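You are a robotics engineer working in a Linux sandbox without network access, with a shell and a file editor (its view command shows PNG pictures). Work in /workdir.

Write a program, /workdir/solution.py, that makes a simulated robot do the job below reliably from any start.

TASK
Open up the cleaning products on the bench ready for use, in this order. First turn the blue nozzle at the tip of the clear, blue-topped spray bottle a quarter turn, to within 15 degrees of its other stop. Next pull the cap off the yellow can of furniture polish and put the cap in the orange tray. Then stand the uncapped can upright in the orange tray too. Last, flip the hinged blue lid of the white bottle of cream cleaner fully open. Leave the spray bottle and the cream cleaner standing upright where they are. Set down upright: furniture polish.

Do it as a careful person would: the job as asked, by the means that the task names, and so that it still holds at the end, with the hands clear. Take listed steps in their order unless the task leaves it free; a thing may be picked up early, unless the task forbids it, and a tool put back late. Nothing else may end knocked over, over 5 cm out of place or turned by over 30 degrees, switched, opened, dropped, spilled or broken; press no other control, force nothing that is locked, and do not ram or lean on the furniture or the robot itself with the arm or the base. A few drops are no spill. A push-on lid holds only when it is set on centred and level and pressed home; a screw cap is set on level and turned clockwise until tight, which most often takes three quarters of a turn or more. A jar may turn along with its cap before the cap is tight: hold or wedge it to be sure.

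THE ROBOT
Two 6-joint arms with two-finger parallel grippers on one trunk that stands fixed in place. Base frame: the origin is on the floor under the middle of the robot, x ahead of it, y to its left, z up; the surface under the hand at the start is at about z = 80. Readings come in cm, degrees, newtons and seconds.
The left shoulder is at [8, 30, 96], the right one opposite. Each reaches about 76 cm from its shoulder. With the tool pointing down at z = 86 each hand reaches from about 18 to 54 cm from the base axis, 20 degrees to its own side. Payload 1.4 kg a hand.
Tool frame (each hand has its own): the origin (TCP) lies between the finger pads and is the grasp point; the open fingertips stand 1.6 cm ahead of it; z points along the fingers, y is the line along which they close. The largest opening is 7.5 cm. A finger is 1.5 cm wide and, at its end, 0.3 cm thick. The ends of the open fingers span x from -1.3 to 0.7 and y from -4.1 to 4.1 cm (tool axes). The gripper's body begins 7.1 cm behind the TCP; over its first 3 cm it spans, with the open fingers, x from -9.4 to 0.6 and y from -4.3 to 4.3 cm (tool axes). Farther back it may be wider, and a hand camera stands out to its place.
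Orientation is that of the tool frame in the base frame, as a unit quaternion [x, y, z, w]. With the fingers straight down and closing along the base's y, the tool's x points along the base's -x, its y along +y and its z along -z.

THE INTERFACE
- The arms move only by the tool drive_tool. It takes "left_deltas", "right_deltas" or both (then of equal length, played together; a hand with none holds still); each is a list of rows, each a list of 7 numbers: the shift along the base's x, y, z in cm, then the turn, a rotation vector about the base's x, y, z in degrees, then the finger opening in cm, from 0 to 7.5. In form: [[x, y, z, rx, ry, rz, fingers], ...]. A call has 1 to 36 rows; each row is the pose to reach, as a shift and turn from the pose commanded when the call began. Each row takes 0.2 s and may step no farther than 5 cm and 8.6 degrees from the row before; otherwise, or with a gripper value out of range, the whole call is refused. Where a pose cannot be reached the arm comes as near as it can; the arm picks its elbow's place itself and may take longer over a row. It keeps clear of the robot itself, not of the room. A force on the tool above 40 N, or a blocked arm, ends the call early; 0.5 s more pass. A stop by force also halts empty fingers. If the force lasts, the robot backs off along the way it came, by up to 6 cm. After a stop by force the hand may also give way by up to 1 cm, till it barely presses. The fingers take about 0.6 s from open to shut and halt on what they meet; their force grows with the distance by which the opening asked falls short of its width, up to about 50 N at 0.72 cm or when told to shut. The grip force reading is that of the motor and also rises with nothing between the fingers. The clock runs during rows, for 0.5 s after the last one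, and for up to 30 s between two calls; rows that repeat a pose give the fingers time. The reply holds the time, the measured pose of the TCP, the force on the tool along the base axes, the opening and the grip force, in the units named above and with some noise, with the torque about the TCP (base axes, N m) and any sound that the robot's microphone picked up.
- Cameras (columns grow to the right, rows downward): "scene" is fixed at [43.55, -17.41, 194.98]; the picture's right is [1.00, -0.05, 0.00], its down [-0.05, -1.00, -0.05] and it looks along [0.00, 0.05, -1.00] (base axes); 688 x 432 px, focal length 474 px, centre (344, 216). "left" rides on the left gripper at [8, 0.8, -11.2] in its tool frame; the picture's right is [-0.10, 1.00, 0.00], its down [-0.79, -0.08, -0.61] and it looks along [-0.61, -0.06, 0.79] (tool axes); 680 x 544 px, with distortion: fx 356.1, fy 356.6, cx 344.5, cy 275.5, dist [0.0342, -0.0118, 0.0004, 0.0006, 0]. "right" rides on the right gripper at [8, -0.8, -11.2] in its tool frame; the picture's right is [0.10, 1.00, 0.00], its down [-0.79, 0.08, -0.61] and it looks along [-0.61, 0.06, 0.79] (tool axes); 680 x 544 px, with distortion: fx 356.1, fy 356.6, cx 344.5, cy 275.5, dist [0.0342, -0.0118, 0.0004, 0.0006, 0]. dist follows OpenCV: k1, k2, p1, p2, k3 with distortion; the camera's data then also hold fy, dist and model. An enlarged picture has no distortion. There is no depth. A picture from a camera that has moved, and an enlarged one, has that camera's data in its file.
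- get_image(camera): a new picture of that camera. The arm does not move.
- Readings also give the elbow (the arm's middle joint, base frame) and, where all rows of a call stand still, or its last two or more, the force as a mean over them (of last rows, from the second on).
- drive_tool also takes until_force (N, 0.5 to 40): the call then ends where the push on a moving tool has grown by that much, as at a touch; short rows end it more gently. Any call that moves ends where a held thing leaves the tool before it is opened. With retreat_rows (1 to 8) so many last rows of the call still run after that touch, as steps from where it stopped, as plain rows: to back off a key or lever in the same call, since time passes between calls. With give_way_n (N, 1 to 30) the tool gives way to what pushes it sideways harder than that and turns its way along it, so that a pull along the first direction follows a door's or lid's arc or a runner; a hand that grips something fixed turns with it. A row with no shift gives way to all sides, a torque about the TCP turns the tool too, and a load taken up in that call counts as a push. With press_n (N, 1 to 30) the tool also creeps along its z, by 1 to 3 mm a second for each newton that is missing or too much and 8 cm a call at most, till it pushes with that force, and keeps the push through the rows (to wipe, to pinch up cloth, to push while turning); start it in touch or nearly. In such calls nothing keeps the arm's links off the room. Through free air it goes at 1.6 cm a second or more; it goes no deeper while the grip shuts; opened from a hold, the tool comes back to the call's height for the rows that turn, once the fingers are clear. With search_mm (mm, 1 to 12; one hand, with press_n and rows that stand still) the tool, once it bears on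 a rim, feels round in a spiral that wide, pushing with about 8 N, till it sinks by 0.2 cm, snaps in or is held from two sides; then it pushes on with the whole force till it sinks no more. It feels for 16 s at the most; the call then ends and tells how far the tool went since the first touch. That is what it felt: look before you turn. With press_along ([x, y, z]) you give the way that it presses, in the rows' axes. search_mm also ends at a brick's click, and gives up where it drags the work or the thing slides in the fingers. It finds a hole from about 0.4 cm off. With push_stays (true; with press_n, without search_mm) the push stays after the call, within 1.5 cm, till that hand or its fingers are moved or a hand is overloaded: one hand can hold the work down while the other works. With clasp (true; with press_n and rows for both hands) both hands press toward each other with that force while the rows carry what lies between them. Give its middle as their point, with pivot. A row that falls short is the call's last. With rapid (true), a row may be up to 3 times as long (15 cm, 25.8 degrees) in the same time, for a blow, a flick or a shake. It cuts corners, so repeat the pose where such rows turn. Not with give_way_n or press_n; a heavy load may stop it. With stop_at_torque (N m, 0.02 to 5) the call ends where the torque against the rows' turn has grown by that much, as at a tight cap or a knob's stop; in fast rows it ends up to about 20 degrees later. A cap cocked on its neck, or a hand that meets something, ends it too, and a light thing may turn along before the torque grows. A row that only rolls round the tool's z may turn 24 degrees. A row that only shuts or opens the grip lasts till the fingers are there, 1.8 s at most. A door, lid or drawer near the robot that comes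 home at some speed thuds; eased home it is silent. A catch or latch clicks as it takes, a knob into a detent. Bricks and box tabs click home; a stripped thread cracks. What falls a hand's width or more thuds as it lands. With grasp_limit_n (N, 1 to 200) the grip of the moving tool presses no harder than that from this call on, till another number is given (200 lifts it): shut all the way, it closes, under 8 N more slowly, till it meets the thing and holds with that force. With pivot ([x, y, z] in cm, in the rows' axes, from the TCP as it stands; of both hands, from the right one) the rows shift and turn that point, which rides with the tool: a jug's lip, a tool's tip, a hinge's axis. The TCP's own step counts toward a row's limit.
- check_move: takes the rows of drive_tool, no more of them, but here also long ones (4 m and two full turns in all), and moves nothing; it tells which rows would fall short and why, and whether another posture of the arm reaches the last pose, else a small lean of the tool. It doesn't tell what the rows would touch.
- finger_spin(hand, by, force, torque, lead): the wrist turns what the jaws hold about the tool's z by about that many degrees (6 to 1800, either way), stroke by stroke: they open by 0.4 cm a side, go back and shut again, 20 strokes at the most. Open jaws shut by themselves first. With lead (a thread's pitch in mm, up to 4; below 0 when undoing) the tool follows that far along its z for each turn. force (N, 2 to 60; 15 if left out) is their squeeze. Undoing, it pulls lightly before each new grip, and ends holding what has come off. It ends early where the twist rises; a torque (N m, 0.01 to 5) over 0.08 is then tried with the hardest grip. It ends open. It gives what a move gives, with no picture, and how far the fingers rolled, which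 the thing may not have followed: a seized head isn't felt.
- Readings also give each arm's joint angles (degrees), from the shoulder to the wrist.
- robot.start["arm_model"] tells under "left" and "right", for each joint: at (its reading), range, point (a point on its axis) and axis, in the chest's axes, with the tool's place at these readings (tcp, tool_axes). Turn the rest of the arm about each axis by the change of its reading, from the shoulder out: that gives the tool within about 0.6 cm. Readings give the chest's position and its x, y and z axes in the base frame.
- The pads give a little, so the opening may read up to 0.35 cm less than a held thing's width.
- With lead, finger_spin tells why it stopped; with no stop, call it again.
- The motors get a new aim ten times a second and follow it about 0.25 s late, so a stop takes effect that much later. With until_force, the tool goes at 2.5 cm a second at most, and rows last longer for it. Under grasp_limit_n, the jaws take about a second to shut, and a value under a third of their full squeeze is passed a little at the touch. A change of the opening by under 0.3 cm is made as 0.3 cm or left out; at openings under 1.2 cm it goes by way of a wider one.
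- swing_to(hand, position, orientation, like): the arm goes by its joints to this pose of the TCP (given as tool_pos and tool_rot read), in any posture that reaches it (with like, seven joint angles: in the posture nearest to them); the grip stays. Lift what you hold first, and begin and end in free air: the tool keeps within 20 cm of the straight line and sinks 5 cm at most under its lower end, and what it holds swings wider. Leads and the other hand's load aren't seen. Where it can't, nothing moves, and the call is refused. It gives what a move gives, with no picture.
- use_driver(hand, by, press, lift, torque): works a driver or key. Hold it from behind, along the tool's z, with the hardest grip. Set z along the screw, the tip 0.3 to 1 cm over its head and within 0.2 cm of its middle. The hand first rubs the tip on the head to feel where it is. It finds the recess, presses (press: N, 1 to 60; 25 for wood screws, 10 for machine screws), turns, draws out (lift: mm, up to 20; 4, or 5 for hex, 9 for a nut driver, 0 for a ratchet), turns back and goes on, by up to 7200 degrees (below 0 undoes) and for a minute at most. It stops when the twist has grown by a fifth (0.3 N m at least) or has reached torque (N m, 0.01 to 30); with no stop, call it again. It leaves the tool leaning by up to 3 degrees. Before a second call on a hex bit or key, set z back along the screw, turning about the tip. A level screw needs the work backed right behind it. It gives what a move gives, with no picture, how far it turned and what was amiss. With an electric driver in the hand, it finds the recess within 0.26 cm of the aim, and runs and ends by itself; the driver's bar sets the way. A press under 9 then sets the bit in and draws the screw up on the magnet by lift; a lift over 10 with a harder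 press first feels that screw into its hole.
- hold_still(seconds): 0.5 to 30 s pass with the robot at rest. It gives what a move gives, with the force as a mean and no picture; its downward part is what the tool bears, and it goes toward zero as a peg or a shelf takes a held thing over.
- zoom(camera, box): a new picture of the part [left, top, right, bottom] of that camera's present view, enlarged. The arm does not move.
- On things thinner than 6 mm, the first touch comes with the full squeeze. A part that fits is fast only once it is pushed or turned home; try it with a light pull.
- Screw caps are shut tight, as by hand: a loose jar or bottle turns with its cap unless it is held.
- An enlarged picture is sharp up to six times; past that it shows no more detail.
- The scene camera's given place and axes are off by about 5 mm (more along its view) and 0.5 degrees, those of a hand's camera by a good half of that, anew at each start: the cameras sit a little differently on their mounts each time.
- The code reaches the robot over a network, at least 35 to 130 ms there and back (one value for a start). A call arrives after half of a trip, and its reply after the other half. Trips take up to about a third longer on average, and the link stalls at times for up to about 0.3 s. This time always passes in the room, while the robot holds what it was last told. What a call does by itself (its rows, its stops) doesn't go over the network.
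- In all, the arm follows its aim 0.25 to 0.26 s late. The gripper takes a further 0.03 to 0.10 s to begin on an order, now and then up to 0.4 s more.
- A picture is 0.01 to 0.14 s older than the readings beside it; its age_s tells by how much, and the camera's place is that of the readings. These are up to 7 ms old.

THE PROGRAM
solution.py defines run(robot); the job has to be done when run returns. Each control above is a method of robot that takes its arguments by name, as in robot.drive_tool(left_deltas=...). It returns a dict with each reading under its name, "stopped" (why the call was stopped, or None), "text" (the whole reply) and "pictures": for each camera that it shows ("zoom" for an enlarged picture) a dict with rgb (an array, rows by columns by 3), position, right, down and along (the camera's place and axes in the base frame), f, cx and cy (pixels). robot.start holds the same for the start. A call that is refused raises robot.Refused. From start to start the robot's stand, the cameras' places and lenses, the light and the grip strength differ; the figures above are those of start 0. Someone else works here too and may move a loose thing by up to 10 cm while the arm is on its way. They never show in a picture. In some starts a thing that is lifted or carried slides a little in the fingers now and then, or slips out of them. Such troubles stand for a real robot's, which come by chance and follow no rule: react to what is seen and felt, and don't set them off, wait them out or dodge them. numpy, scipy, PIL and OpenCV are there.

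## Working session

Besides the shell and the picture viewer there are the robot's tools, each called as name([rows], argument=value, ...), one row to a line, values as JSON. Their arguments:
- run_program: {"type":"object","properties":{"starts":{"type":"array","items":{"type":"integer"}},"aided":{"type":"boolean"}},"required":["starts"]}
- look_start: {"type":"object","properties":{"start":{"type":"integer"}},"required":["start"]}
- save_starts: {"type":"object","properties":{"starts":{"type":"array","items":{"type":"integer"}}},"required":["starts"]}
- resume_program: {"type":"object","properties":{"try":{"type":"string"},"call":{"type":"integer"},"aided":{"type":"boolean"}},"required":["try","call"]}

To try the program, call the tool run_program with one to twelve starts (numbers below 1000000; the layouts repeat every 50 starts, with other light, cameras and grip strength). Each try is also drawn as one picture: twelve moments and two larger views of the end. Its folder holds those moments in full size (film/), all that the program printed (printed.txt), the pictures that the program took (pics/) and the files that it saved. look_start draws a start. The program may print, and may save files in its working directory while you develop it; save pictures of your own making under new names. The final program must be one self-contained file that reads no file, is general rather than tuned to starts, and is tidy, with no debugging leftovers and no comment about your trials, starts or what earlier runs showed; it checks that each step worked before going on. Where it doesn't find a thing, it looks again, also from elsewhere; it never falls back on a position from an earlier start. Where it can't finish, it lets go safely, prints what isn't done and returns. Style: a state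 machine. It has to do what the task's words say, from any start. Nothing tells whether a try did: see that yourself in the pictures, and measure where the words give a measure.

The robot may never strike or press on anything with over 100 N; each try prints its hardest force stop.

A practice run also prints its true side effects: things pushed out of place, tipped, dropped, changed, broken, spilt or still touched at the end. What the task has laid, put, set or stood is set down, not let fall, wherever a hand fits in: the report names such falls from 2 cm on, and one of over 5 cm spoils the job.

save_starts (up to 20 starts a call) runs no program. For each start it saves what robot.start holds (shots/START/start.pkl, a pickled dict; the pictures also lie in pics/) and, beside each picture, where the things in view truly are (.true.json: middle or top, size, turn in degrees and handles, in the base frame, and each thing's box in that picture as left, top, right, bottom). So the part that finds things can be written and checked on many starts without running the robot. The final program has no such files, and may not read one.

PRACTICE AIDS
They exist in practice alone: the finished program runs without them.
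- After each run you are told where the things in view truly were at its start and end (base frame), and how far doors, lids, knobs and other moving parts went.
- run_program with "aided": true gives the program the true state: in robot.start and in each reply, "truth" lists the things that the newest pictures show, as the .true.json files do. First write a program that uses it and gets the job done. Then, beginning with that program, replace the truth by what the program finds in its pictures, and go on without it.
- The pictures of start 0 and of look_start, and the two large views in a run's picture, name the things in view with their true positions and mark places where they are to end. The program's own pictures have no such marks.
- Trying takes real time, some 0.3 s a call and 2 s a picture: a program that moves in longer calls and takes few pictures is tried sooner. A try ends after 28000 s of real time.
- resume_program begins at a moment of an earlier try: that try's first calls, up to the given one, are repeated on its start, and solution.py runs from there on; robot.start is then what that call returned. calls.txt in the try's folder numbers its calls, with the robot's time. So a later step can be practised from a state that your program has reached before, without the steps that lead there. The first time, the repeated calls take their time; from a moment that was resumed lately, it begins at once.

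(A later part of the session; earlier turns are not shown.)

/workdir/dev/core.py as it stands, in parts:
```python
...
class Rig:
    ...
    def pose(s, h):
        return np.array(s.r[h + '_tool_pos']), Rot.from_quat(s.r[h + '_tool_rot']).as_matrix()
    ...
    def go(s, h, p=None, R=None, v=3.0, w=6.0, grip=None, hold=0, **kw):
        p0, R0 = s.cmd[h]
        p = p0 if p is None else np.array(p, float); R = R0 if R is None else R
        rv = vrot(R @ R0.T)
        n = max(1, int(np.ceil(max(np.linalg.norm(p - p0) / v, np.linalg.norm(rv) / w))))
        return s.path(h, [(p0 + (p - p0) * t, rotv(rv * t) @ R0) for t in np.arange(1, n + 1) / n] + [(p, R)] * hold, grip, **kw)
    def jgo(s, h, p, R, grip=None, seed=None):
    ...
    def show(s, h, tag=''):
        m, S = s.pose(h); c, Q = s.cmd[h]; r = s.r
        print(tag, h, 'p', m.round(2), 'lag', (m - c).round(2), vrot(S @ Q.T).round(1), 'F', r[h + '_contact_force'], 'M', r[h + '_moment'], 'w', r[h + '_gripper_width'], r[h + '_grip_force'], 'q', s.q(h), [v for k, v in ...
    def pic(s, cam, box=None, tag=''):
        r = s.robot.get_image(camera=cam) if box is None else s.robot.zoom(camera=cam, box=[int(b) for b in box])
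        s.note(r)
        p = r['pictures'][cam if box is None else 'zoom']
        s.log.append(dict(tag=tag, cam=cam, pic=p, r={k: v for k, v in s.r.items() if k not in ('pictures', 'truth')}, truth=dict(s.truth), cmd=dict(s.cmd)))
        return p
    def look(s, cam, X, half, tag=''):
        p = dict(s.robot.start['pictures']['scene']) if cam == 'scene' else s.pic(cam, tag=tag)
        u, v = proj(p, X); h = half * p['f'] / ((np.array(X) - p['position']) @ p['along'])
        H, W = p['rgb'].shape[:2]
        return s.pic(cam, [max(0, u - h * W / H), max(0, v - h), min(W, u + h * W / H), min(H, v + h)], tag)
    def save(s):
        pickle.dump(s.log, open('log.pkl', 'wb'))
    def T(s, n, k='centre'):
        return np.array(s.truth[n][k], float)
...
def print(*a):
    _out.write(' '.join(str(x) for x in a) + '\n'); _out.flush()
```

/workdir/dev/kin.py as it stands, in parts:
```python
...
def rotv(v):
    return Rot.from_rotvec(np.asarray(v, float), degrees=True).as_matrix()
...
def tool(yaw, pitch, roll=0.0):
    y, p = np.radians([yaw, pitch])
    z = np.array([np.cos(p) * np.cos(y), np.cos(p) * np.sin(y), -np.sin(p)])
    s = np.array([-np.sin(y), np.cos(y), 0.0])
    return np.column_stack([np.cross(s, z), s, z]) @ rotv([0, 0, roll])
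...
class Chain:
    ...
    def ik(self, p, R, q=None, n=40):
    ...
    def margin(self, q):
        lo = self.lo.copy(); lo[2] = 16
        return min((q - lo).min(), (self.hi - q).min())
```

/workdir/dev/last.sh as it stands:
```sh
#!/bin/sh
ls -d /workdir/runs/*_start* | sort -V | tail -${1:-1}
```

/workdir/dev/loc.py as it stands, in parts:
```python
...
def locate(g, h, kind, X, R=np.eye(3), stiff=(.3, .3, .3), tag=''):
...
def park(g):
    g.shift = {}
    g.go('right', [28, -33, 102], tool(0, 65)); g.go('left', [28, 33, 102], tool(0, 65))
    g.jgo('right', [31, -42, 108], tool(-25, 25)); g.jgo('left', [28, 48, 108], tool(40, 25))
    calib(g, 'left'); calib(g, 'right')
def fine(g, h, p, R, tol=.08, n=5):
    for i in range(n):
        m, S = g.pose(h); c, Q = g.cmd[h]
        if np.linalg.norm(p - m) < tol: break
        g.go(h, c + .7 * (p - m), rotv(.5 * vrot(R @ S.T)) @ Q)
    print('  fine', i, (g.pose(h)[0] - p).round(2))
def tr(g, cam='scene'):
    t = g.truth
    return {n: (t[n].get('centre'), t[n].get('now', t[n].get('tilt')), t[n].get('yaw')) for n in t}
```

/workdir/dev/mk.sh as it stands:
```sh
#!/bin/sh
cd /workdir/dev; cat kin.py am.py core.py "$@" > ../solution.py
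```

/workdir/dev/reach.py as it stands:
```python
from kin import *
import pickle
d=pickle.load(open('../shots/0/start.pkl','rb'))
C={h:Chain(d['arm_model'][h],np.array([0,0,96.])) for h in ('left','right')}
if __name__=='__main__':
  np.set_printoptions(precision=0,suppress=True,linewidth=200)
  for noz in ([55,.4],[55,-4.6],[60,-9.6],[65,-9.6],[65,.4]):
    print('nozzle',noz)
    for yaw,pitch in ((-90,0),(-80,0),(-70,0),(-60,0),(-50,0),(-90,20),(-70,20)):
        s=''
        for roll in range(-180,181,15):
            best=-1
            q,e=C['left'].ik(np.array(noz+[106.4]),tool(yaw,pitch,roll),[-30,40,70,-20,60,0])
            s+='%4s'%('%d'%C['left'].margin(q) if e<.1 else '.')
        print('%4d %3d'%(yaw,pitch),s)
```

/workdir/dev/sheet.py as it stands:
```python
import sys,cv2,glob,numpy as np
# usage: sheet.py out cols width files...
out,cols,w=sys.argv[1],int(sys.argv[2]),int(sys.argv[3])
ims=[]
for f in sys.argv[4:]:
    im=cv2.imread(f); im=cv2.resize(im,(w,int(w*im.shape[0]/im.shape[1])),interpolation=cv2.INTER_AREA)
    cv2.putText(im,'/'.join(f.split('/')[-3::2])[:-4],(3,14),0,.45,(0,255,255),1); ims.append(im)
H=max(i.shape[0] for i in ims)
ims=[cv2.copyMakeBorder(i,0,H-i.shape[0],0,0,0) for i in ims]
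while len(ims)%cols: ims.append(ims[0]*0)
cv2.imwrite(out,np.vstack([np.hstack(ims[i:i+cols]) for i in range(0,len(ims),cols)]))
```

View /workdir/pics/s.png

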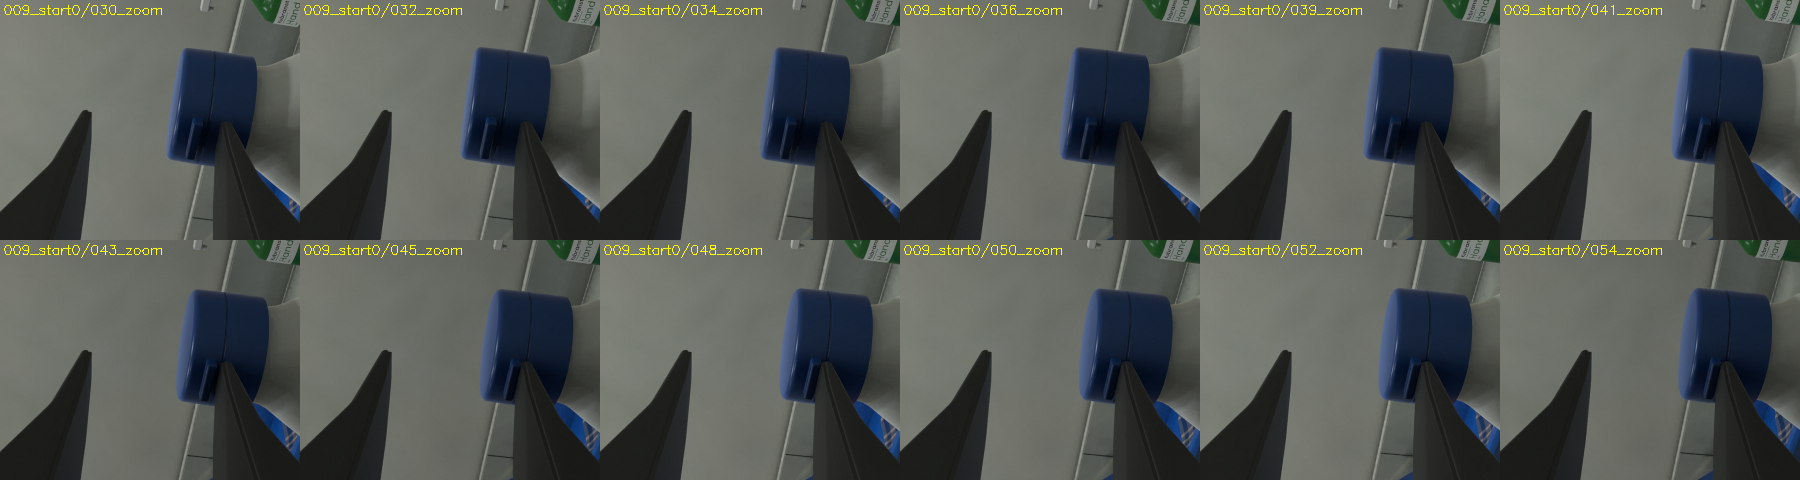

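```bash
cd /workdir/dev; tail -4 ../runs/009_start0/calls.txt; cat > e5.py <<'E'
def run(robot):
    h = 'right'
    robot.start = robot.hold_still(seconds=.5)
    g = Rig(robot); g.grip[h] = 4
    for i in range(12):
        g.go(h, g.cmd[h][0] + [0, 0, .4], v=.1, hold=2); g.show(h)
        g.pic(h, [230, 150, 450, 326]); t = tr(g); print('    ', t['cream cleaner flip lid'], t['cream cleaner'])
    g.save()
E
./mk.sh vis.py loc.py e5.py
```

```text
46 40.6 s zoom
47 42.2 s drive_tool
48 42.2 s zoom
49 45.6 s drive_tool
```

resume_program(try="runs/009_start0", call=48, aided=true)

```text
start 0: the program ran to its end; ended at 68 s after 25 calls; force stops 0; side effects: none; picture: runs/010_start0/film.png
truly, at the start (base frame, cm): blue nozzle middle [60.0, -9.6, 106.4], turned to 0.0 degrees (shut 0.0, open 90.0); furniture polish can middle [47.0, 1.0, 89.7], turned -90.0 degrees; tray top [53.0, 20.0, 80.4], turned 0.0 degrees; cream cleaner flip lid middle [57.0, -39.0, 101.0], turned to -0.0 degrees (shut 0.0, open 150.0); plastic tray middle [53.0, 20.0, 82.6], turned 0.0 degrees; cream cleaner middle [57.0, -39.0, 90.3], turned -90.0 degrees; checked cloth middle [58.4, 21.0, 80.7], its own corners [[64.6, 27.7, 80.9], [64.2, 28.0, 81.0], [64.4, 26.2, 81.3], [63.9, 26.1, 81.3]], 26% lying open; blue-topped spray bottle middle [60.0, -15.0, 90.7], turned -90.0 degrees; spray head middle [60.0, -14.8, 94.1], turned -90.0 degrees; lid middle [47.0, 1.0, 99.0], turned -90.0 degrees; blue trigger middle [60.0, -9.5, 102.8], turned to -0.0 degrees (shut 0.0, open 30.0); top drawer middle [64.0, 37.0, 68.6], slid to 0.0 (shut 0.0, open 47.5); second drawer middle [64.0, 37.0, 56.4], slid to 0.0 (shut 0.0, open 47.5); sponge middle [84.0, -31.0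, 81.6]
truly, at the end (base frame, cm): blue nozzle middle [60.0, -9.6, 106.4], turned to 0.0 degrees (shut 0.0, open 90.0); furniture polish can middle [47.0, 1.0, 89.7], turned -90.0 degrees; tray top [53.0, 20.0, 80.4], turned 0.0 degrees; cream cleaner flip lid middle [57.0, -39.0, 101.0], turned to -0.0 degrees (shut 0.0, open 150.0); cream cleaner middle [57.0, -39.0, 90.3], turned -90.0 degrees; spray head middle [60.0, -14.8, 94.1], turned -90.0 degrees; blue trigger middle [60.0, -9.5, 102.8], turned to -0.0 degrees (shut 0.0, open 30.0); blue-topped spray bottle middle [60.0, -15.0, 90.7], turned -90.0 degrees; nail brush middle [85.0, -44.0, 81.7], turned -20.0 degrees; sponge middle [84.0, -31.0, 81.6]; lid middle [47.0, 1.0, 99.0], turned -90.0 degrees; kitchen cleaner trigger middle [96.7, -38.6, 102.5], turned to -0.0 degrees (shut 0.0, open 20.0)
truly, parts that move: blue nozzle turns from 0 (shut) to 90 (open) degrees: 0 at the start, 0 to 0 on the way, 0 at the end; cream cleaner flip lid turns from 0 (shut) to 150 (open) degrees: -0 at the start, -0 to 0.2 on the way, -0 at the end; blue trigger turns from 0 (shut) to 30 (open) degrees: -0 at the start, -0 to -0 on the way, -0 at the end; top drawer slides from 0 (shut) to 475 (open) mm: 0 at the start, 0 to 0 on the way, 0 at the end; second drawer slides from 0 (shut) to 475 (open) mm: 0 at the start, 0 to 0 on the way, 0 at the end; kitchen cleaner trigger turns from 0 (shut) to 20 (open) degrees: -0 at the start, -0 to -0 on the way, -0 at the end
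```

```bash
cd /workdir; R=$(dev/last.sh); tail -25 $R/out.txt | sed 's/ q \[.*\] \[/ [/'; python3 dev/sheet.py pics/s.png 6 300 $(ls $R/pics/*zoom.png | tail -12)
```

```text
 right p [ 54.24 -39.32 101.64] lag [-0.09 -0.03 -0.38] [ 0.1  0.7 -0.1] F [0.2, 0.6, -4.3] M [-0.09, -0.12, 0.0] w 4.01 0.5 []
     ([57.0, -39.0, 101.0], 0.2, None) ([57.0, -39.0, 90.3], 0, -90.0)
 right p [ 54.28 -39.29 101.68] lag [-0.05  0.   -0.74] [ 0.3  1.4 -0.1] F [-0.6, -0.8, -4.7] M [-0.04, -0.08, 0.01] w 4.01 1.1 []
     ([57.0, -39.0, 101.0], 0.2, None) ([57.0, -39.0, 90.3], 0, -90.0)
 right p [ 54.38 -39.3  102.81] lag [ 0.05 -0.01 -0.01] [ 0.2  0.3 -0.1] F [0.7, -0.7, -3.3] M [0.05, 0.11, 0.0] w 4.0 0.0 []
     ([57.0, -39.0, 101.0], -0.0, None) ([57.0, -39.0, 90.3], 0, -90.0)
 right p [ 54.49 -39.29 103.81] lag [0.16 0.   0.59] [-0.  -0.8 -0. ] F [-0.6, 0.1, -2.3] M [-0.01, 0.03, -0.01] w 4.0 0.0 []
     ([57.0, -39.0, 101.0], -0.0, None) ([57.0, -39.0, 90.3], 0, -90.0)
 right p [ 54.45 -39.3  104.61] lag [ 0.12 -0.01  0.99] [-0.1 -1.6 -0. ] F [0.1, 0.2, -2.4] M [-0.01, -0.09, 0.02] w 4.0 0.0 []
     ([57.0, -39.0, 101.0], -0.0, None) ([57.0, -39.0, 90.3], 0, -90.0)
 right p [ 54.5  -39.24 104.87] lag [0.17 0.05 0.85] [-0.1 -1.6 -0. ] F [0.1, -0.7, -2.5] M [-0.01, -0.09, -0.01] w 4.0 0.0 []
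     ([57.0, -39.0, 101.0], -0.0, None) ([57.0, -39.0, 90.3], 0, -90.0)
 right p [ 54.47 -39.31 105.26] lag [ 0.14 -0.02  0.84] [-0.1 -1.6 -0. ] F [-0.7, 0.3, -2.3] M [0.02, -0.05, -0.01] w 4.0 0.1 []
     ([57.0, -39.0, 101.0], -0.0, None) ([57.0, -39.0, 90.3], 0, -90.0)
 right p [ 54.42 -39.33 105.69] lag [ 0.09 -0.04  0.87] [-0.1 -1.7 -0.1] F [-0.2, 0.5, -2.8] M [0.01, -0.09, -0.02] w 4.0 0.0 []
     ([57.0, -39.0, 101.0], -0.0, None) ([57.0, -39.0, 90.3], 0, -90.0)
 right p [ 54.52 -39.28 106.14] lag [0.19 0.01 0.92] [-0.1 -1.7  0.1] F [-0.4, 0.2, -2.3] M [0.01, -0.07, 0.02] w 4.0 0.0 []
     ([57.0, -39.0, 101.0], -0.0, None) ([57.0, -39.0, 90.3], 0, -90.0)
 right p [ 54.45 -39.34 106.48] lag [ 0.12 -0.05  0.86] [-0.1 -1.6 -0. ] F [-0.1, -0.1, -2.6] M [0.02, -0.07, -0.02] w 4.0 0.0 []
     ([57.0, -39.0, 101.0], -0.0, None) ([57.0, -39.0, 90.3], 0, -90.0)
 right p [ 54.54 -39.34 107.01] lag [ 0.21 -0.05  0.99] [-0.  -1.7 -0. ] F [1.0, -0.4, -2.5] M [0.0, -0.06, 0.02] w 4.0 0.1 []
     ([57.0, -39.0, 101.0], -0.0, None) ([57.0, -39.0, 90.3], 0, -90.0)
 right p [ 54.59 -39.31 107.22] lag [ 0.26 -0.02  0.8 ] [-0.1 -1.6 -0. ] F [0.1, -0.1, -3.6] M [0.0, -0.07, 0.02] w 4.0 0.1 []
     ([57.0, -39.0, 101.0], -0.0, None) ([57.0, -39.0, 90.3], 0, -90.0)
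```

View /workdir/pics/s.png

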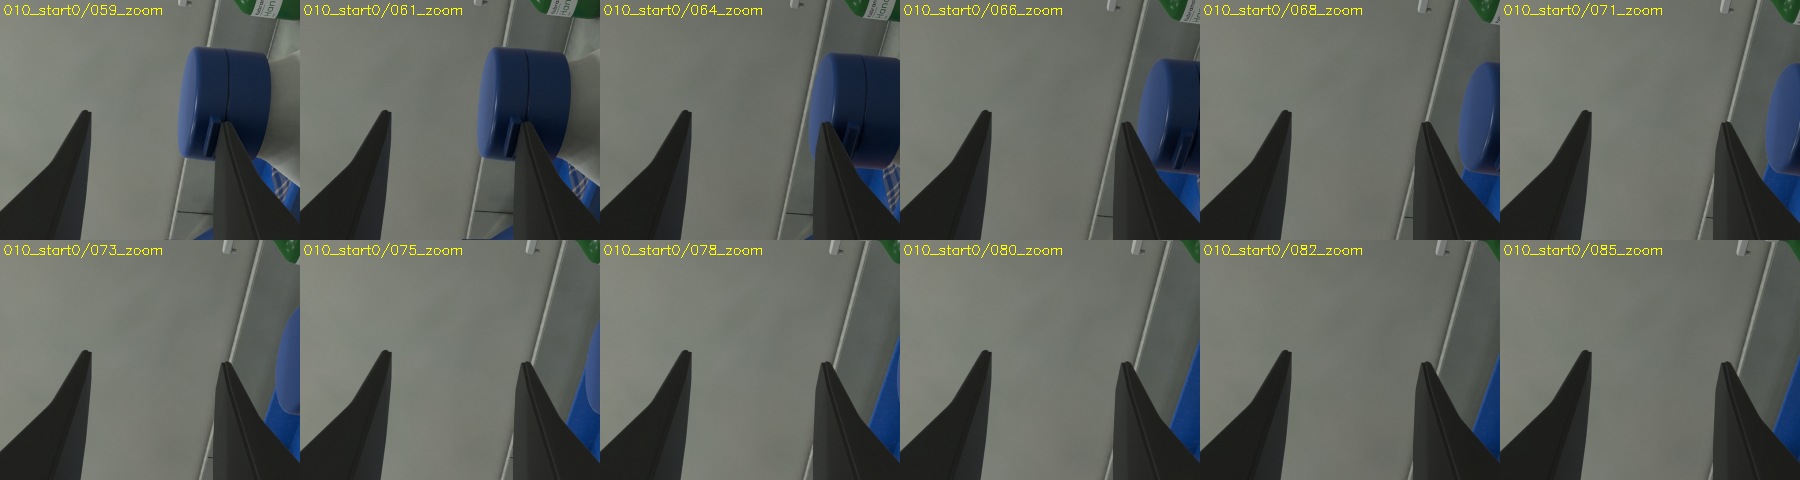

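```bash
cd /workdir/dev; cat > e5.py <<'E'
def run(robot):
    h = 'right'
    robot.start = robot.hold_still(seconds=.5)
    g = Rig(robot); g.grip[h] = 4
    x = g.pose(h)[0][0] + .35
    g.go(h, g.cmd[h][0] + [.4, 0, 0], v=.1, hold=2); g.show(h)
    for i in range(18):
        g.go(h, g.cmd[h][0] + [.6 * (x - g.pose(h)[0][0]), 0, .4], v=.1, hold=2); g.show(h)
        g.pic(h, [230, 150, 450, 326]); t = tr(g); print('    ', t['cream cleaner flip lid'], t['cream cleaner'])
    g.save()
E
./mk.sh vis.py loc.py e5.py; sed -n '34,38p' ../runs/009_start0/calls.txt
```

```text
34 30.8 s zoom
35 32.4 s drive_tool
36 32.5 s zoom
37 34.0 s drive_tool
38 34.1 s zoom
```

resume_program(try="runs/009_start0", call=34, aided=true)

```text
start 0: the program ran to its end; ended at 70 s after 38 calls; force stops 0; side effects: cream cleaner lid is still touched; picture: runs/011_start0/film.png
truly, at the start (base frame, cm): blue nozzle middle [60.0, -9.6, 106.4], turned to 0.0 degrees (shut 0.0, open 90.0); furniture polish can middle [47.0, 1.0, 89.7], turned -90.0 degrees; tray top [53.0, 20.0, 80.4], turned 0.0 degrees; cream cleaner flip lid middle [57.0, -39.0, 101.0], turned to -0.0 degrees (shut 0.0, open 150.0); plastic tray middle [53.0, 20.0, 82.6], turned 0.0 degrees; cream cleaner middle [57.0, -39.0, 90.3], turned -90.0 degrees; checked cloth middle [58.4, 21.0, 80.7], its own corners [[64.6, 27.7, 80.9], [64.2, 28.0, 81.0], [64.4, 26.2, 81.3], [63.9, 26.1, 81.3]], 26% lying open; blue-topped spray bottle middle [60.0, -15.0, 90.7], turned -90.0 degrees; spray head middle [60.0, -14.8, 94.1], turned -90.0 degrees; lid middle [47.0, 1.0, 99.0], turned -90.0 degrees; blue trigger middle [60.0, -9.5, 102.8], turned to -0.0 degrees (shut 0.0, open 30.0);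 top drawer middle [64.0, 37.0, 68.6], slid to 0.0 (shut 0.0, open 47.5); second drawer middle [64.0, 37.0, 56.4], slid to 0.0 (shut 0.0, open 47.5); sponge middle [84.0, -31.0, 81.6]
truly, at the end (base frame, cm): blue nozzle middle [60.0, -9.6, 106.4], turned to 0.0 degrees (shut 0.0, open 90.0); furniture polish can middle [47.0, 1.0, 89.7], turned -90.0 degrees; tray top [53.0, 20.0, 80.4], turned 0.0 degrees; cream cleaner flip lid middle [57.0, -39.0, 101.1], turned to 0.7 degrees (shut 0.0, open 150.0); cream cleaner middle [57.0, -39.0, 90.3], turned -91.0 degrees; spray head middle [60.0, -14.8, 94.1], turned -90.0 degrees; blue-topped spray bottle middle [60.0, -15.0, 90.7], turned -90.0 degrees; blue trigger middle [60.0, -9.5, 102.8], turned to -0.0 degrees (shut 0.0, open 30.0); nail brush middle [85.0, -44.0, 81.7], turned -20.0 degrees; sponge middle [84.0, -31.0, 81.6]; lid middle [47.0, 1.0, 99.0], turned -90.0 degrees; kitchen cleaner trigger middle [96.7, -38.6, 102.5], turned to -0.0 degrees (shut 0.0, open 20.0); scrubbing brush middle [85.7, -61.9, 84.2], turned -10.0 degrees
truly, parts that move: blue nozzle turns from 0 (shut) to 90 (open) degrees: 0 at the start, 0 to 0 on the way, 0 at the end; cream cleaner flip lid turns from 0 (shut) to 150 (open) degrees: -0 at the start, -0 to 0.7 on the way, 0.7 at the end; blue trigger turns from 0 (shut) to 30 (open) degrees: -0 at the start, -0 to -0 on the way, -0 at the end; top drawer slides from 0 (shut) to 475 (open) mm: 0 at the start, 0 to 0 on the way, 0 at the end; second drawer slides from 0 (shut) to 475 (open) mm: 0 at the start, 0 to 0 on the way, 0 at the end; kitchen cleaner trigger turns from 0 (shut) to 20 (open) degrees: -0 at the start, -0 to -0 on the way, -0 at the end
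```

```bash
cd /workdir; R=$(dev/last.sh); tail -37 $R/out.txt | sed 's/ q \[.*\] \[/ [/'; python3 dev/sheet.py pics/s.png 6 300 $(ls $R/pics/*zoom.png | tail -18)
```

```text
 right p [ 54.63 -39.23 101.05] lag [-0.18  0.04  0.17] [ 0.1 -0.1  0.1] F [-3.8, -0.1, -0.7] M [-0.03, -0.03, 0.01] w 4.0 0.1 []
 right p [ 54.75 -39.25 101.13] lag [-0.14  0.02 -0.15] [0.1 0.2 0.1] F [-0.6, 0.0, -3.4] M [-0.07, -0.13, 0.02] w 4.0 0.3 []
     ([57.3, -39.0, 101.1], -0.0, None) ([57.2, -39.0, 90.3], 1, -90.0)
 right p [ 54.87 -39.23 101.22] lag [-0.02  0.04 -0.46] [ 0.1  0.6 -0. ] F [-1.2, -0.7, -3.4] M [-0.01, -0.04, 0.06] w 4.0 0.3 []
     ([57.4, -39.0, 101.1], -0.0, None) ([57.2, -39.0, 90.3], 1, -90.0)
 right p [ 54.76 -39.27 101.53] lag [-0.07  0.   -0.55] [0.2 1.  0.1] F [-1.5, -0.4, -3.9] M [-0.04, -0.09, 0.0] w 4.01 0.0 []
     ([57.3, -39.0, 101.1], 0.1, None) ([57.1, -39.0, 90.3], 1, -90.0)
 right p [ 54.79 -39.22 101.58] lag [-0.04  0.05 -0.9 ] [ 0.3  1.7 -0. ] F [-1.1, -0.3, -4.0] M [-0.07, -0.09, 0.05] w 4.01 0.4 []
     ([57.3, -39.0, 101.1], 0.1, None) ([57.2, -39.0, 90.3], 1, -90.0)
 right p [ 54.7  -39.21 101.59] lag [-0.11  0.06 -1.29] [0.5 2.5 0.1] F [0.0, -0.5, -4.6] M [-0.05, -0.07, 0.06] w 4.01 0.9 []
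     ([57.1, -39.0, 101.1], 0.2, None) ([57.1, -39.0, 90.3], 0, -90.0)
 right p [ 54.72 -39.22 101.61] lag [-0.13  0.05 -1.67] [ 0.6  2.9 -0. ] F [-0.4, -0.4, -4.5] M [-0.07, -0.09, 0.01] w 4.01 0.6 []
     ([57.2, -39.0, 101.1], 0.2, None) ([57.1, -39.0, 90.3], 1, -90.0)
 right p [ 54.67 -39.3  101.65] lag [-0.2  -0.03 -2.03] [ 0.8  3.6 -0.1] F [-0.4, 0.5, -4.1] M [-0.1, -0.07, 0.02] w 4.01 0.9 []
     ([57.1, -39.0, 101.1], 0.2, None) ([57.1, -39.0, 90.3], 0, -90.0)
 right p [ 54.7  -39.27 101.69] lag [-0.22  0.   -2.39] [ 0.9  4.1 -0.1] F [-0.3, -0.3, -5.1] M [-0.06, -0.07, 0.03] w 4.01 1.0 []
     ([57.1, -39.0, 101.1], 0.3, None) ([57.1, -39.0, 90.3], 0, -90.0)
 right p [ 54.7  -39.28 101.72] lag [-0.26 -0.01 -2.76] [ 1.1  4.9 -0.1] F [0.1, -0.1, -5.4] M [-0.07, -0.08, 0.03] w 4.01 1.3 []
     ([57.1, -39.0, 101.1], 0.3, None) ([57.1, -39.0, 90.3], 0, -90.0)
 right p [ 54.79 -39.24 101.76] lag [-0.21  0.03 -3.12] [ 1.3  5.4 -0.1] F [-0.1, -0.9, -5.0] M [-0.05, -0.11, 0.03] w 4.03 2.4 []
     ([57.2, -39.0, 101.1], 0.4, None) ([57.1, -39.0, 90.3], 1, -90.0)
 right p [ 54.77 -39.24 101.79] lag [-0.21  0.03 -3.49] [ 1.4  6.  -0.1] F [-0.3, 0.4, -6.2] M [-0.12, -0.08, 0.03] w 4.03 1.8 []
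     ([57.2, -39.0, 101.1], 0.4, None) ([57.1, -39.0, 90.3], 0, -90.0)
 right p [ 54.73 -39.21 101.81] lag [-0.24  0.06 -3.87] [ 1.7  6.6 -0.1] F [-0.5, -0.4, -6.8] M [-0.05, -0.12, 0.03] w 4.03 1.7 []
     ([57.1, -39.0, 101.1], 0.4, None) ([57.1, -39.0, 90.3], 0, -90.0)
 right p [ 54.72 -39.3  101.86] lag [-0.27 -0.03 -4.22] [ 1.8  7.2 -0.1] F [1.0, -0.2, -6.7] M [-0.07, -0.09, -0.01] w 4.03 1.7 []
     ([57.1, -39.0, 101.1], 0.5, None) ([57.1, -39.0, 90.3], 0, -90.0)
 right p [ 54.64 -39.29 101.87] lag [-0.37 -0.02 -4.61] [ 1.9  7.9 -0.2] F [-0.6, -0.2, -5.7] M [-0.1, -0.04, 0.0] w 4.03 1.5 []
     ([57.0, -39.0, 101.1], 0.5, None) ([57.0, -39.0, 90.3], 0, -90.0)
 right p [ 54.69 -39.28 101.92] lag [-0.4  -0.01 -4.96] [ 2.1  8.7 -0.2] F [-0.7, 0.5, -7.4] M [-0.07, -0.09, 0.0] w 4.03 2.0 []
     ([57.0, -39.0, 101.1], 0.6, None) ([57.0, -39.0, 90.3], 0, -90.0)
 right p [ 54.67 -39.27 101.95] lag [-0.46  0.   -5.33] [ 2.3  9.3 -0.1] F [-0.8, -0.4, -7.1] M [-0.09, -0.09, -0.01] w 4.05 2.2 []
     ([56.9, -39.0, 101.1], 0.6, None) ([57.0, -39.0, 90.3], 0, -91.0)
 right p [ 54.78 -39.27 101.99] lag [-0.4   0.   -5.69] [ 2.5  9.8 -0.2] F [0.0, -0.2, -8.6] M [-0.09, -0.11, -0.04] w 4.05 2.4 []
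     ([57.0, -39.0, 101.1], 0.7, None) ([57.0, -39.0, 90.3], 0, -91.0)
 right p [ 54.8  -39.25 102.02] lag [-0.37  0.02 -6.06] [ 2.6 10.3 -0.2] F [0.4, -0.2, -8.0] M [-0.07, -0.09, -0.05] w 4.05 2.5 []
     ([57.0, -39.0, 101.1], 0.7, None) ([57.0, -39.0, 90.3], 0, -91.0)
```

View /workdir/pics/s.png

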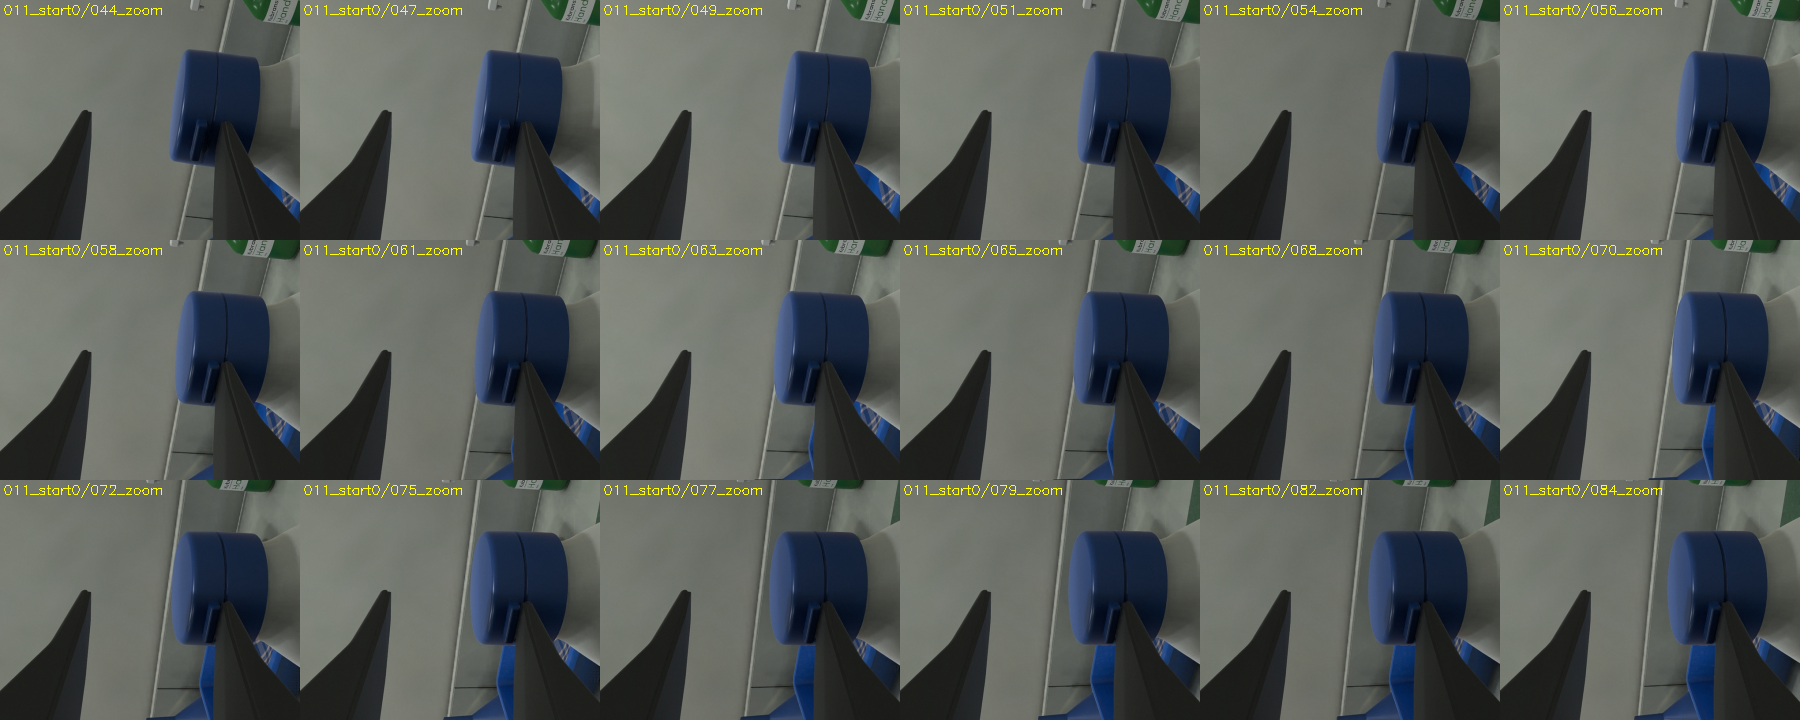

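```bash
cd /workdir/dev; cat > e5.py <<'E'
def run(robot):
    h = 'right'
    robot.start = robot.hold_still(seconds=.5)
    g = Rig(robot); g.grip[h] = 4
    x = g.pose(h)[0][0] + .1
    for i in range(12):
        g.go(h, g.cmd[h][0] + [.6 * (x - g.pose(h)[0][0]), 0, .5], rotv([0,-.7,0]) @ g.cmd[h][1], v=.15, hold=2); g.show(h)
        g.pic(h, [230, 150, 450, 326]); t = tr(g); print('    ', t['cream cleaner flip lid'], t['cream cleaner'])
    g.save()
E
./mk.sh vis.py loc.py e5.py; tail -1 ../runs/011_start0/calls.txt
```

```text
72 70.3 s zoom
```

resume_program(try="runs/011_start0", call=72, aided=true)

```text
start 0: the program ran to its end; ended at 93 s after 25 calls; force stops 0; side effects: none; picture: runs/012_start0/film.png
truly, at the start (base frame, cm): blue nozzle middle [60.0, -9.6, 106.4], turned to 0.0 degrees (shut 0.0, open 90.0); furniture polish can middle [47.0, 1.0, 89.7], turned -90.0 degrees; tray top [53.0, 20.0, 80.4], turned 0.0 degrees; cream cleaner flip lid middle [57.0, -39.0, 101.0], turned to -0.0 degrees (shut 0.0, open 150.0); plastic tray middle [53.0, 20.0, 82.6], turned 0.0 degrees; cream cleaner middle [57.0, -39.0, 90.3], turned -90.0 degrees; checked cloth middle [58.4, 21.0, 80.7], its own corners [[64.6, 27.7, 80.9], [64.2, 28.0, 81.0], [64.4, 26.2, 81.3], [63.9, 26.1, 81.3]], 26% lying open; blue-topped spray bottle middle [60.0, -15.0, 90.7], turned -90.0 degrees; spray head middle [60.0, -14.8, 94.1], turned -90.0 degrees; lid middle [47.0, 1.0, 99.0], turned -90.0 degrees; blue trigger middle [60.0, -9.5, 102.8], turned to -0.0 degrees (shut 0.0, open 30.0); top drawer middle [64.0, 37.0, 68.6], slid to 0.0 (shut 0.0, open 47.5); second drawer middle [64.0, 37.0, 56.4], slid to 0.0 (shut 0.0, open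 47.5); sponge middle [84.0, -31.0, 81.6]
truly, at the end (base frame, cm): blue nozzle middle [60.0, -9.6, 106.4], turned to 0.0 degrees (shut 0.0, open 90.0); furniture polish can middle [47.0, 1.0, 89.7], turned -90.0 degrees; tray top [53.0, 20.0, 80.4], turned 0.0 degrees; cream cleaner flip lid middle [58.9, -39.0, 102.7], turned to 95.1 degrees (shut 0.0, open 150.0); cream cleaner middle [56.4, -38.9, 90.3], turned -92.0 degrees; spray head middle [60.0, -14.8, 94.1], turned -90.0 degrees; blue trigger middle [60.0, -9.5, 102.8], turned to -0.0 degrees (shut 0.0, open 30.0); blue-topped spray bottle middle [60.0, -15.0, 90.7], turned -90.0 degrees; lid middle [47.0, 1.0, 99.0], turned -90.0 degrees; kitchen cleaner trigger middle [96.7, -38.6, 102.5], turned to -0.0 degrees (shut 0.0, open 20.0)
truly, parts that move: blue nozzle turns from 0 (shut) to 90 (open) degrees: 0 at the start, 0 to 0 on the way, 0 at the end; cream cleaner flip lid turns from 0 (shut) to 150 (open) degrees: -0 at the start, -0 to 95.1 on the way, 95.1 at the end; blue trigger turns from 0 (shut) to 30 (open) degrees: -0 at the start, -0 to -0 on the way, -0 at the end; top drawer slides from 0 (shut) to 475 (open) mm: 0 at the start, 0 to 0 on the way, 0 at the end; second drawer slides from 0 (shut) to 475 (open) mm: 0 at the start, 0 to 0 on the way, 0 at the end; kitchen cleaner trigger turns from 0 (shut) to 20 (open) degrees: -0 at the start, -0 to -0 on the way, -0 at the end
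```

```bash
cd /workdir; R=$(dev/last.sh); tail -24 $R/out.txt | sed 's/ q \[.*\] \[/ [/'; python3 dev/sheet.py pics/s.png 6 300 $(ls $R/pics/*zoom.png | tail -12)
```

```text
 right p [ 54.77 -39.19 102.08] lag [-0.09  0.05 -0.46] [0.1 1.1 0.3] F [0.2, 0.4, -8.3] M [-0.11, -0.06, 0.0] w 4.07 2.6 []
     ([57.0, -38.9, 101.1], 0.8, None) ([56.9, -38.9, 90.3], 1, -92.0)
 right p [ 54.81 -39.17 102.23] lag [-0.13  0.07 -0.81] [0.5 1.7 0.3] F [-0.6, 0.3, -8.1] M [0.02, 0.05, 0.02] w 4.05 2.3 []
     ([57.1, -38.9, 101.1], 0.8, None) ([56.8, -38.9, 90.3], 2, -92.0)
 right p [ 55.38 -39.27 108.98] lag [ 0.39 -0.03  5.44] [-1.9 -8.8  0.1] F [-1.2, 0.5, -0.8] M [0.08, 0.15, 0.05] w 4.0 0.0 []
     ([59.2, -39.0, 102.6], 95.1, None) ([56.5, -38.9, 90.3], 1, -92.0)
 right p [ 55.32 -39.27 109.84] lag [ 0.62 -0.03  5.8 ] [ -2.2 -10.    0.3] F [1.5, -0.5, -1.4] M [0.04, 0.06, -0.02] w 4.0 0.0 []
     ([58.9, -39.0, 102.7], 95.1, None) ([56.4, -38.9, 90.3], 0, -92.0)
 right p [ 55.04 -39.21 110.74] lag [0.59 0.03 6.2 ] [ -2.3 -10.2   0.2] F [2.6, -0.4, -0.5] M [0.01, 0.01, 0.02] w 4.0 0.0 []
     ([58.9, -39.0, 102.7], 95.1, None) ([56.4, -38.9, 90.3], 0, -92.0)
 right p [ 54.91 -39.29 111.16] lag [ 0.54 -0.05  6.12] [ -2.5 -10.    0.1] F [0.1, 0.0, -1.6] M [-0.02, 0.04, 0.02] w 4.0 0.1 []
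     ([58.9, -39.0, 102.7], 95.1, None) ([56.4, -38.9, 90.3], 0, -92.0)
 right p [ 54.86 -39.25 111.44] lag [ 0.5  -0.01  5.9 ] [-2.4 -9.8  0.1] F [0.8, 0.2, -1.5] M [0.0, 0.04, 0.0] w 4.0 0.1 []
     ([58.9, -39.0, 102.7], 95.1, None) ([56.4, -38.9, 90.3], 0, -92.0)
 right p [ 54.89 -39.21 111.75] lag [0.5  0.03 5.71] [-2.6 -9.5  0.2] F [0.0, -0.6, -2.1] M [-0.04, 0.03, 0.0] w 4.0 0.0 []
     ([58.9, -39.0, 102.7], 95.1, None) ([56.4, -38.9, 90.3], 0, -92.0)
 right p [ 54.92 -39.32 112.24] lag [ 0.53 -0.08  5.7 ] [-2.7 -9.5  0. ] F [0.6, -0.1, -0.6] M [0.0, 0.01, -0.02] w 4.0 0.1 []
     ([58.9, -39.0, 102.7], 95.1, None) ([56.4, -38.9, 90.3], 0, -92.0)
 right p [ 54.95 -39.26 112.73] lag [ 0.57 -0.02  5.69] [-2.8 -9.7  0.1] F [0.4, 0.1, -2.4] M [-0.02, 0.03, 0.0] w 4.0 0.1 []
     ([58.9, -39.0, 102.7], 95.1, None) ([56.4, -38.9, 90.3], 0, -92.0)
 right p [ 54.94 -39.22 113.13] lag [0.59 0.02 5.59] [-2.4 -9.4  0. ] F [1.4, 0.3, -1.5] M [0.03, 0.03, -0.01] w 4.0 0.0 []
     ([58.9, -39.0, 102.7], 95.1, None) ([56.4, -38.9, 90.3], 0, -92.0)
 right p [ 54.92 -39.23 113.78] lag [0.59 0.01 5.74] [-2.6 -9.6  0. ] F [0.1, 0.0, -1.3] M [0.01, 0.05, -0.01] w 4.0 0.1 []
     ([58.9, -39.0, 102.7], 95.1, None) ([56.4, -38.9, 90.3], 0, -92.0)
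```

View /workdir/pics/s.png

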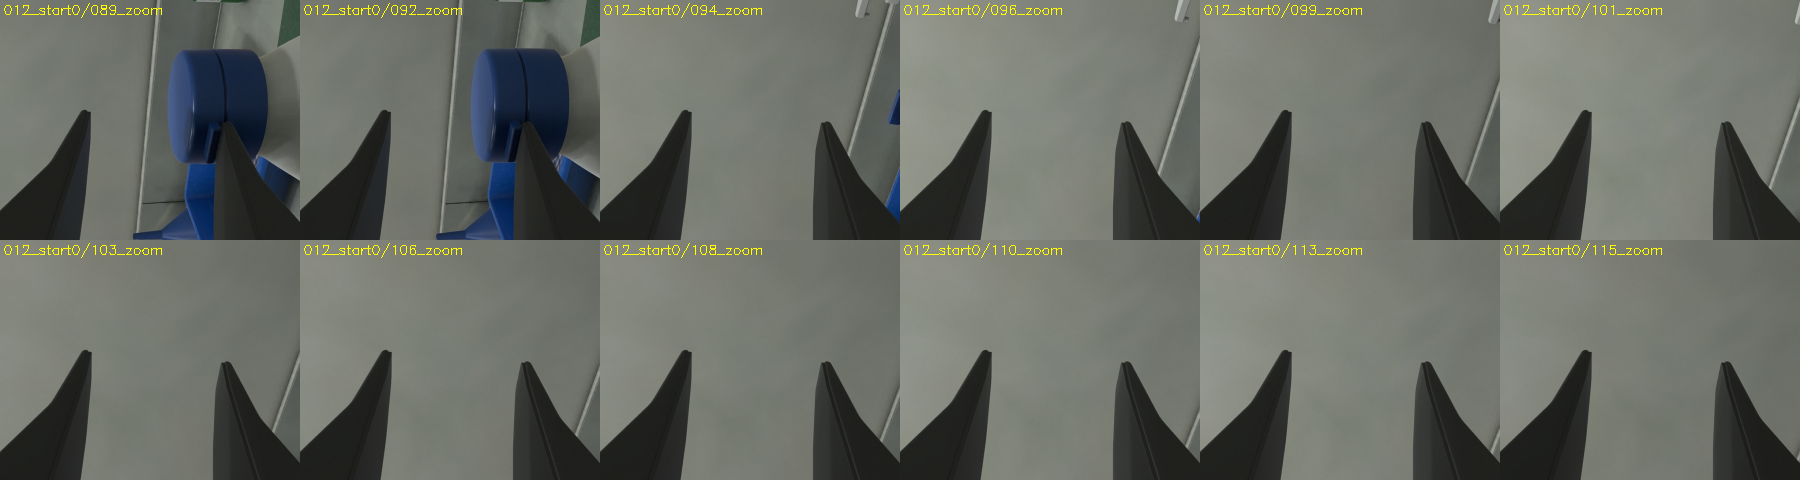

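```bash
cd /workdir/dev; cat > reach2.py <<'E'
from reach import *
for noz in ([55,.4],[55,-4.6],[60,-9.6],[65,-9.6],[65,.4],[72,-15],[72,0],[50,-15]):
    print('nozzle',noz)
    for h,lam in (('right',-25),('right',-15),('right',0),('left',20)):
        s=''
        for p in range(-30,100,10):
            R=rotv([0,p,0])@tool(-lam,0,-90)
            q,e=C[h].ik(np.array(noz+[106.4]),R,[20,20,100,-20,90,-90])
            s+='%4s'%('%d'%C[h].margin(q) if e<.1 else '.')
        print('%5s %3d'%(h,lam),s)
E
python3 reach2.py
cat > e6.py <<'E'
def run(robot):
    g = Rig(robot); park(g)
    noz = g.T('blue nozzle'); h = 'right'
    F = rotv([0, 0, 90])
    Rl = tool(-50, 0, 90)
    g.jgo('left', [42, 28, 112], tool(-20, 10, 60))
    c = Rl @ np.array([8, 0, -11.2])
    Rl = tool(-62, 0, -90); c = Rl @ np.array([8, 0, -11.2])
    Rl = tool(-65, 25, 0); c = Rl @ np.array([8, 0, -11.2])
    g.jgo('left', noz + [-10, 30, 1] - c, Rl); g.show('left')
    def watch():
        g.pic('left', tag='watch'); g.look('left', noz, 4, 'watch'); t = tr(g); print('    ', t['blue nozzle'], t['blue trigger'], t['blue-topped spray bottle'])
    R0 = tool(15, 0, -90)
    g.jgo(h, [40, -25, 110], tool(15, 10, -45))
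    g.go(h, noz - R0[:, 2] * 8, R0, grip=3); g.show(h)
    X, S = locate(g, h, 'noz', noz, F)
    g.go(h, X - R0[:, 2] * 4, R0); g.show(h)
    X, S = locate(g, h, 'noz', X, F)
    for p in (20, 35):
        R = rotv([0, p, 0]) @ R0
        g.go(h, X - R[:, 2] * 4, R); g.show(h)
        locate(g, h, 'noz', X, F)
    for k in range(2):
        R = rotv([0, 35, 0]) @ R0
        A = X + [0, .35, 0]
        g.go(h, A - R[:, 2] * 4, R, grip=3)
        Y, S = locate(g, h, 'noz', X, F) or (X, S)
        B = Y + [0, .35, 0]
        off = lambda R: -R[:, 2] * .5
        g.go(h, B + off(R), R, v=1); fine(g, h, B + off(R), R); g.show(h); watch()
        bias = g.cmd[h][0] - B - off(R)
        g.go(h, grip=0, hold=3, grasp_limit_n=25); g.show(h); watch()
        for p in (20, 5, -8):
            R = rotv([0, p, 0]) @ R0; t = (35 - p) / 35
            g.go(h, B + (A - B) * t + off(R) + bias, R, w=3); g.show(h); watch()
        g.go(h, grip=2.4, hold=3); g.show(h); watch()
        g.go(h, g.cmd[h][0] - R[:, 2] * 4, v=1); watch()
    g.save()
E
./mk.sh vis.py loc.py e6.py
```

```text
nozzle [55, 0.4]
right -25    .   9  21  28  34  40  46  50  35   .   .   .   .
right -15    .   8  20  28  35  42  48  45  17   .   .   .   .
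right   0    .   7  17  28  38  45  43  15   .   .   .   .   .
 left  20    .   7  23   .   .   .   .   .   .   .   .   .   .
nozzle [55, -4.6]
right -25    .   5  21  28  33  39  43  47  46  22   .   .   .
right -15    .   4  21  28  34  40  46  50  37   .   .   .   .
right   0    .   3  18  28  37  44  51  41   3   .   .   .   .
 left  20    .  10  25   .   .   .   .   .   .   .   .   .   .
nozzle [60, -9.6]
right -25    .   8  23  28  32  36  39  42  37   .   .   .   .
right -15    .   7  23  28  32  37  41  44  27   .   .   .   .
right   0    .   7  21  28  34  40  45  37   .   .   .   .   .
 left  20   10  21  34   .   .   .   .   .   .   .   .   .   .
nozzle [65, -9.6]
right -25    3  14  24  28  31  35  38  37   .   .   .   .   .
right -15    2  14  23  28  32  36  40  29   .   .   .   .   .
right   0    3  15  22  28  33  39  37   .   .   .   .   .   .
 left  20   20  30  33   .   .   .   .   .   .   .   .   .   .
nozzle [65, 0.4]
right -25   12  17  22  28  33  38  35   .   .   .   .   .   .
right -15   10  15  21  28  34  40  21   .   .   .   .   .   .
right   0    6  12  19  28  36  19   .   .   .   .   .   .   .
 left  20   10  21  32   .   .   .   .   .   .   .   .   .   .
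nozzle [72, -15]
right -25   12  23  25  28  30  32  30   .   .   .   .   .   .
right -15   12  22  25  28  30  33  25   .   .   .   .   .   .
right   0   14  20  24  28  31  35   .   .   .   .   .   .   .
 left  20    .   .   .   .   .   .   .   .   .   .   .   .   .
nozzle [72, 0]
right -25   14  18  23  28  32  10   .   .   .   .   .   .   .
right -15   13  17  22  28  23   .   .   .   .   .   .   .   .
right   0    .   .   6   .   .   .   .   .   .   .   .   .   .
 left  20   26  35  31   .   .   .   .   .   .   .   .   .   .
nozzle [50, -15]
right -25    .   .  13  28  31  35  38  41  43  34  17   .   .
right -15    .   .  13  28  32  37  41  44  46  30  11   .   .
right   0    .   .  12  28  34  41  46  49  39  21   .   .   .
 left  20    1  13  29   .   .   .   .   .   .   .   .   .   .
```

run_program(starts=[0], aided=true)

```text
start 0: the program ran to its end; ended at 63 s after 93 calls; force stops 0; side effects: none; picture: runs/013_start0/film.png
truly, at the start (base frame, cm): blue nozzle middle [60.0, -9.6, 106.4], turned to 0.0 degrees (shut 0.0, open 90.0); furniture polish can middle [47.0, 1.0, 89.7], turned -90.0 degrees; tray top [53.0, 20.0, 80.4], turned 0.0 degrees; cream cleaner flip lid middle [57.0, -39.0, 101.0], turned to -0.0 degrees (shut 0.0, open 150.0); plastic tray middle [53.0, 20.0, 82.6], turned 0.0 degrees; cream cleaner middle [57.0, -39.0, 90.3], turned -90.0 degrees; checked cloth middle [58.4, 21.0, 80.7], its own corners [[64.6, 27.7, 80.9], [64.2, 28.0, 81.0], [64.4, 26.2, 81.3], [63.9, 26.1, 81.3]], 26% lying open; blue-topped spray bottle middle [60.0, -15.0, 90.7], turned -90.0 degrees; spray head middle [60.0, -14.8, 94.1], turned -90.0 degrees; lid middle [47.0, 1.0, 99.0], turned -90.0 degrees; blue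 trigger middle [60.0, -9.5, 102.8], turned to -0.0 degrees (shut 0.0, open 30.0); top drawer middle [64.0, 37.0, 68.6], slid to 0.0 (shut 0.0, open 47.5); second drawer middle [64.0, 37.0, 56.4], slid to 0.0 (shut 0.0, open 47.5); sponge middle [84.0, -31.0, 81.6]
truly, at the end (base frame, cm): blue nozzle middle [60.2, -9.5, 106.4], turned to 1.6 degrees (shut 0.0, open 90.0); furniture polish can middle [47.0, 1.0, 89.7], turned -90.0 degrees; cream cleaner flip lid middle [57.0, -39.0, 101.0], turned to -0.0 degrees (shut 0.0, open 150.0); blue trigger middle [60.2, -9.4, 102.8], turned to -0.0 degrees (shut 0.0, open 30.0); spray head middle [60.0, -14.6, 94.1], turned -92.0 degrees; lid middle [47.0, 1.0, 99.0], turned -90.0 degrees; blue-topped spray bottle middle [60.0, -14.9, 90.7], turned -92.0 degrees; plastic tray middle [53.0, 20.0, 82.6], turned 0.0 degrees; checked cloth middle [58.4, 21.0, 80.7], its own corners [[64.6, 27.7, 80.9], [64.2, 28.0, 81.0], [64.4, 26.2, 81.3], [63.9, 26.1, 81.3]], 26% lying open; cream cleaner middle [57.0, -39.0, 90.3], turned -90.0 degrees; measuring jug middle [87.5, 15.0, 87.2], turned 110.0 degrees; plastic tray middle [91.0, -9.0, 82.6], turned -90.0 degrees; sponge middle [84.0, -31.0, 81.6]; checked cloth middle [92.0, -14.4, 80.7], its own corners [[98.7, -20.6, 81.0], [99.0, -20.2, 81.0], [97.2, -20.4, 81.3], [97.1, -19.9, 81.3]], 27% lying open
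truly, parts that move: blue nozzle turns from 0 (shut) to 90 (open) degrees: 0 at the start, 0 to 1.6 on the way, 1.6 at the end; cream cleaner flip lid turns from 0 (shut) to 150 (open) degrees: -0 at the start, -0 to -0 on the way, -0 at the end; blue trigger turns from 0 (shut) to 30 (open) degrees: -0 at the start, -0 to -0 on the way, -0 at the end; top drawer slides from 0 (shut) to 475 (open) mm: 0 at the start, 0 to 0 on the way, 0 at the end; second drawer slides from 0 (shut) to 475 (open) mm: 0 at the start, 0 to 0 on the way, 0 at the end
```

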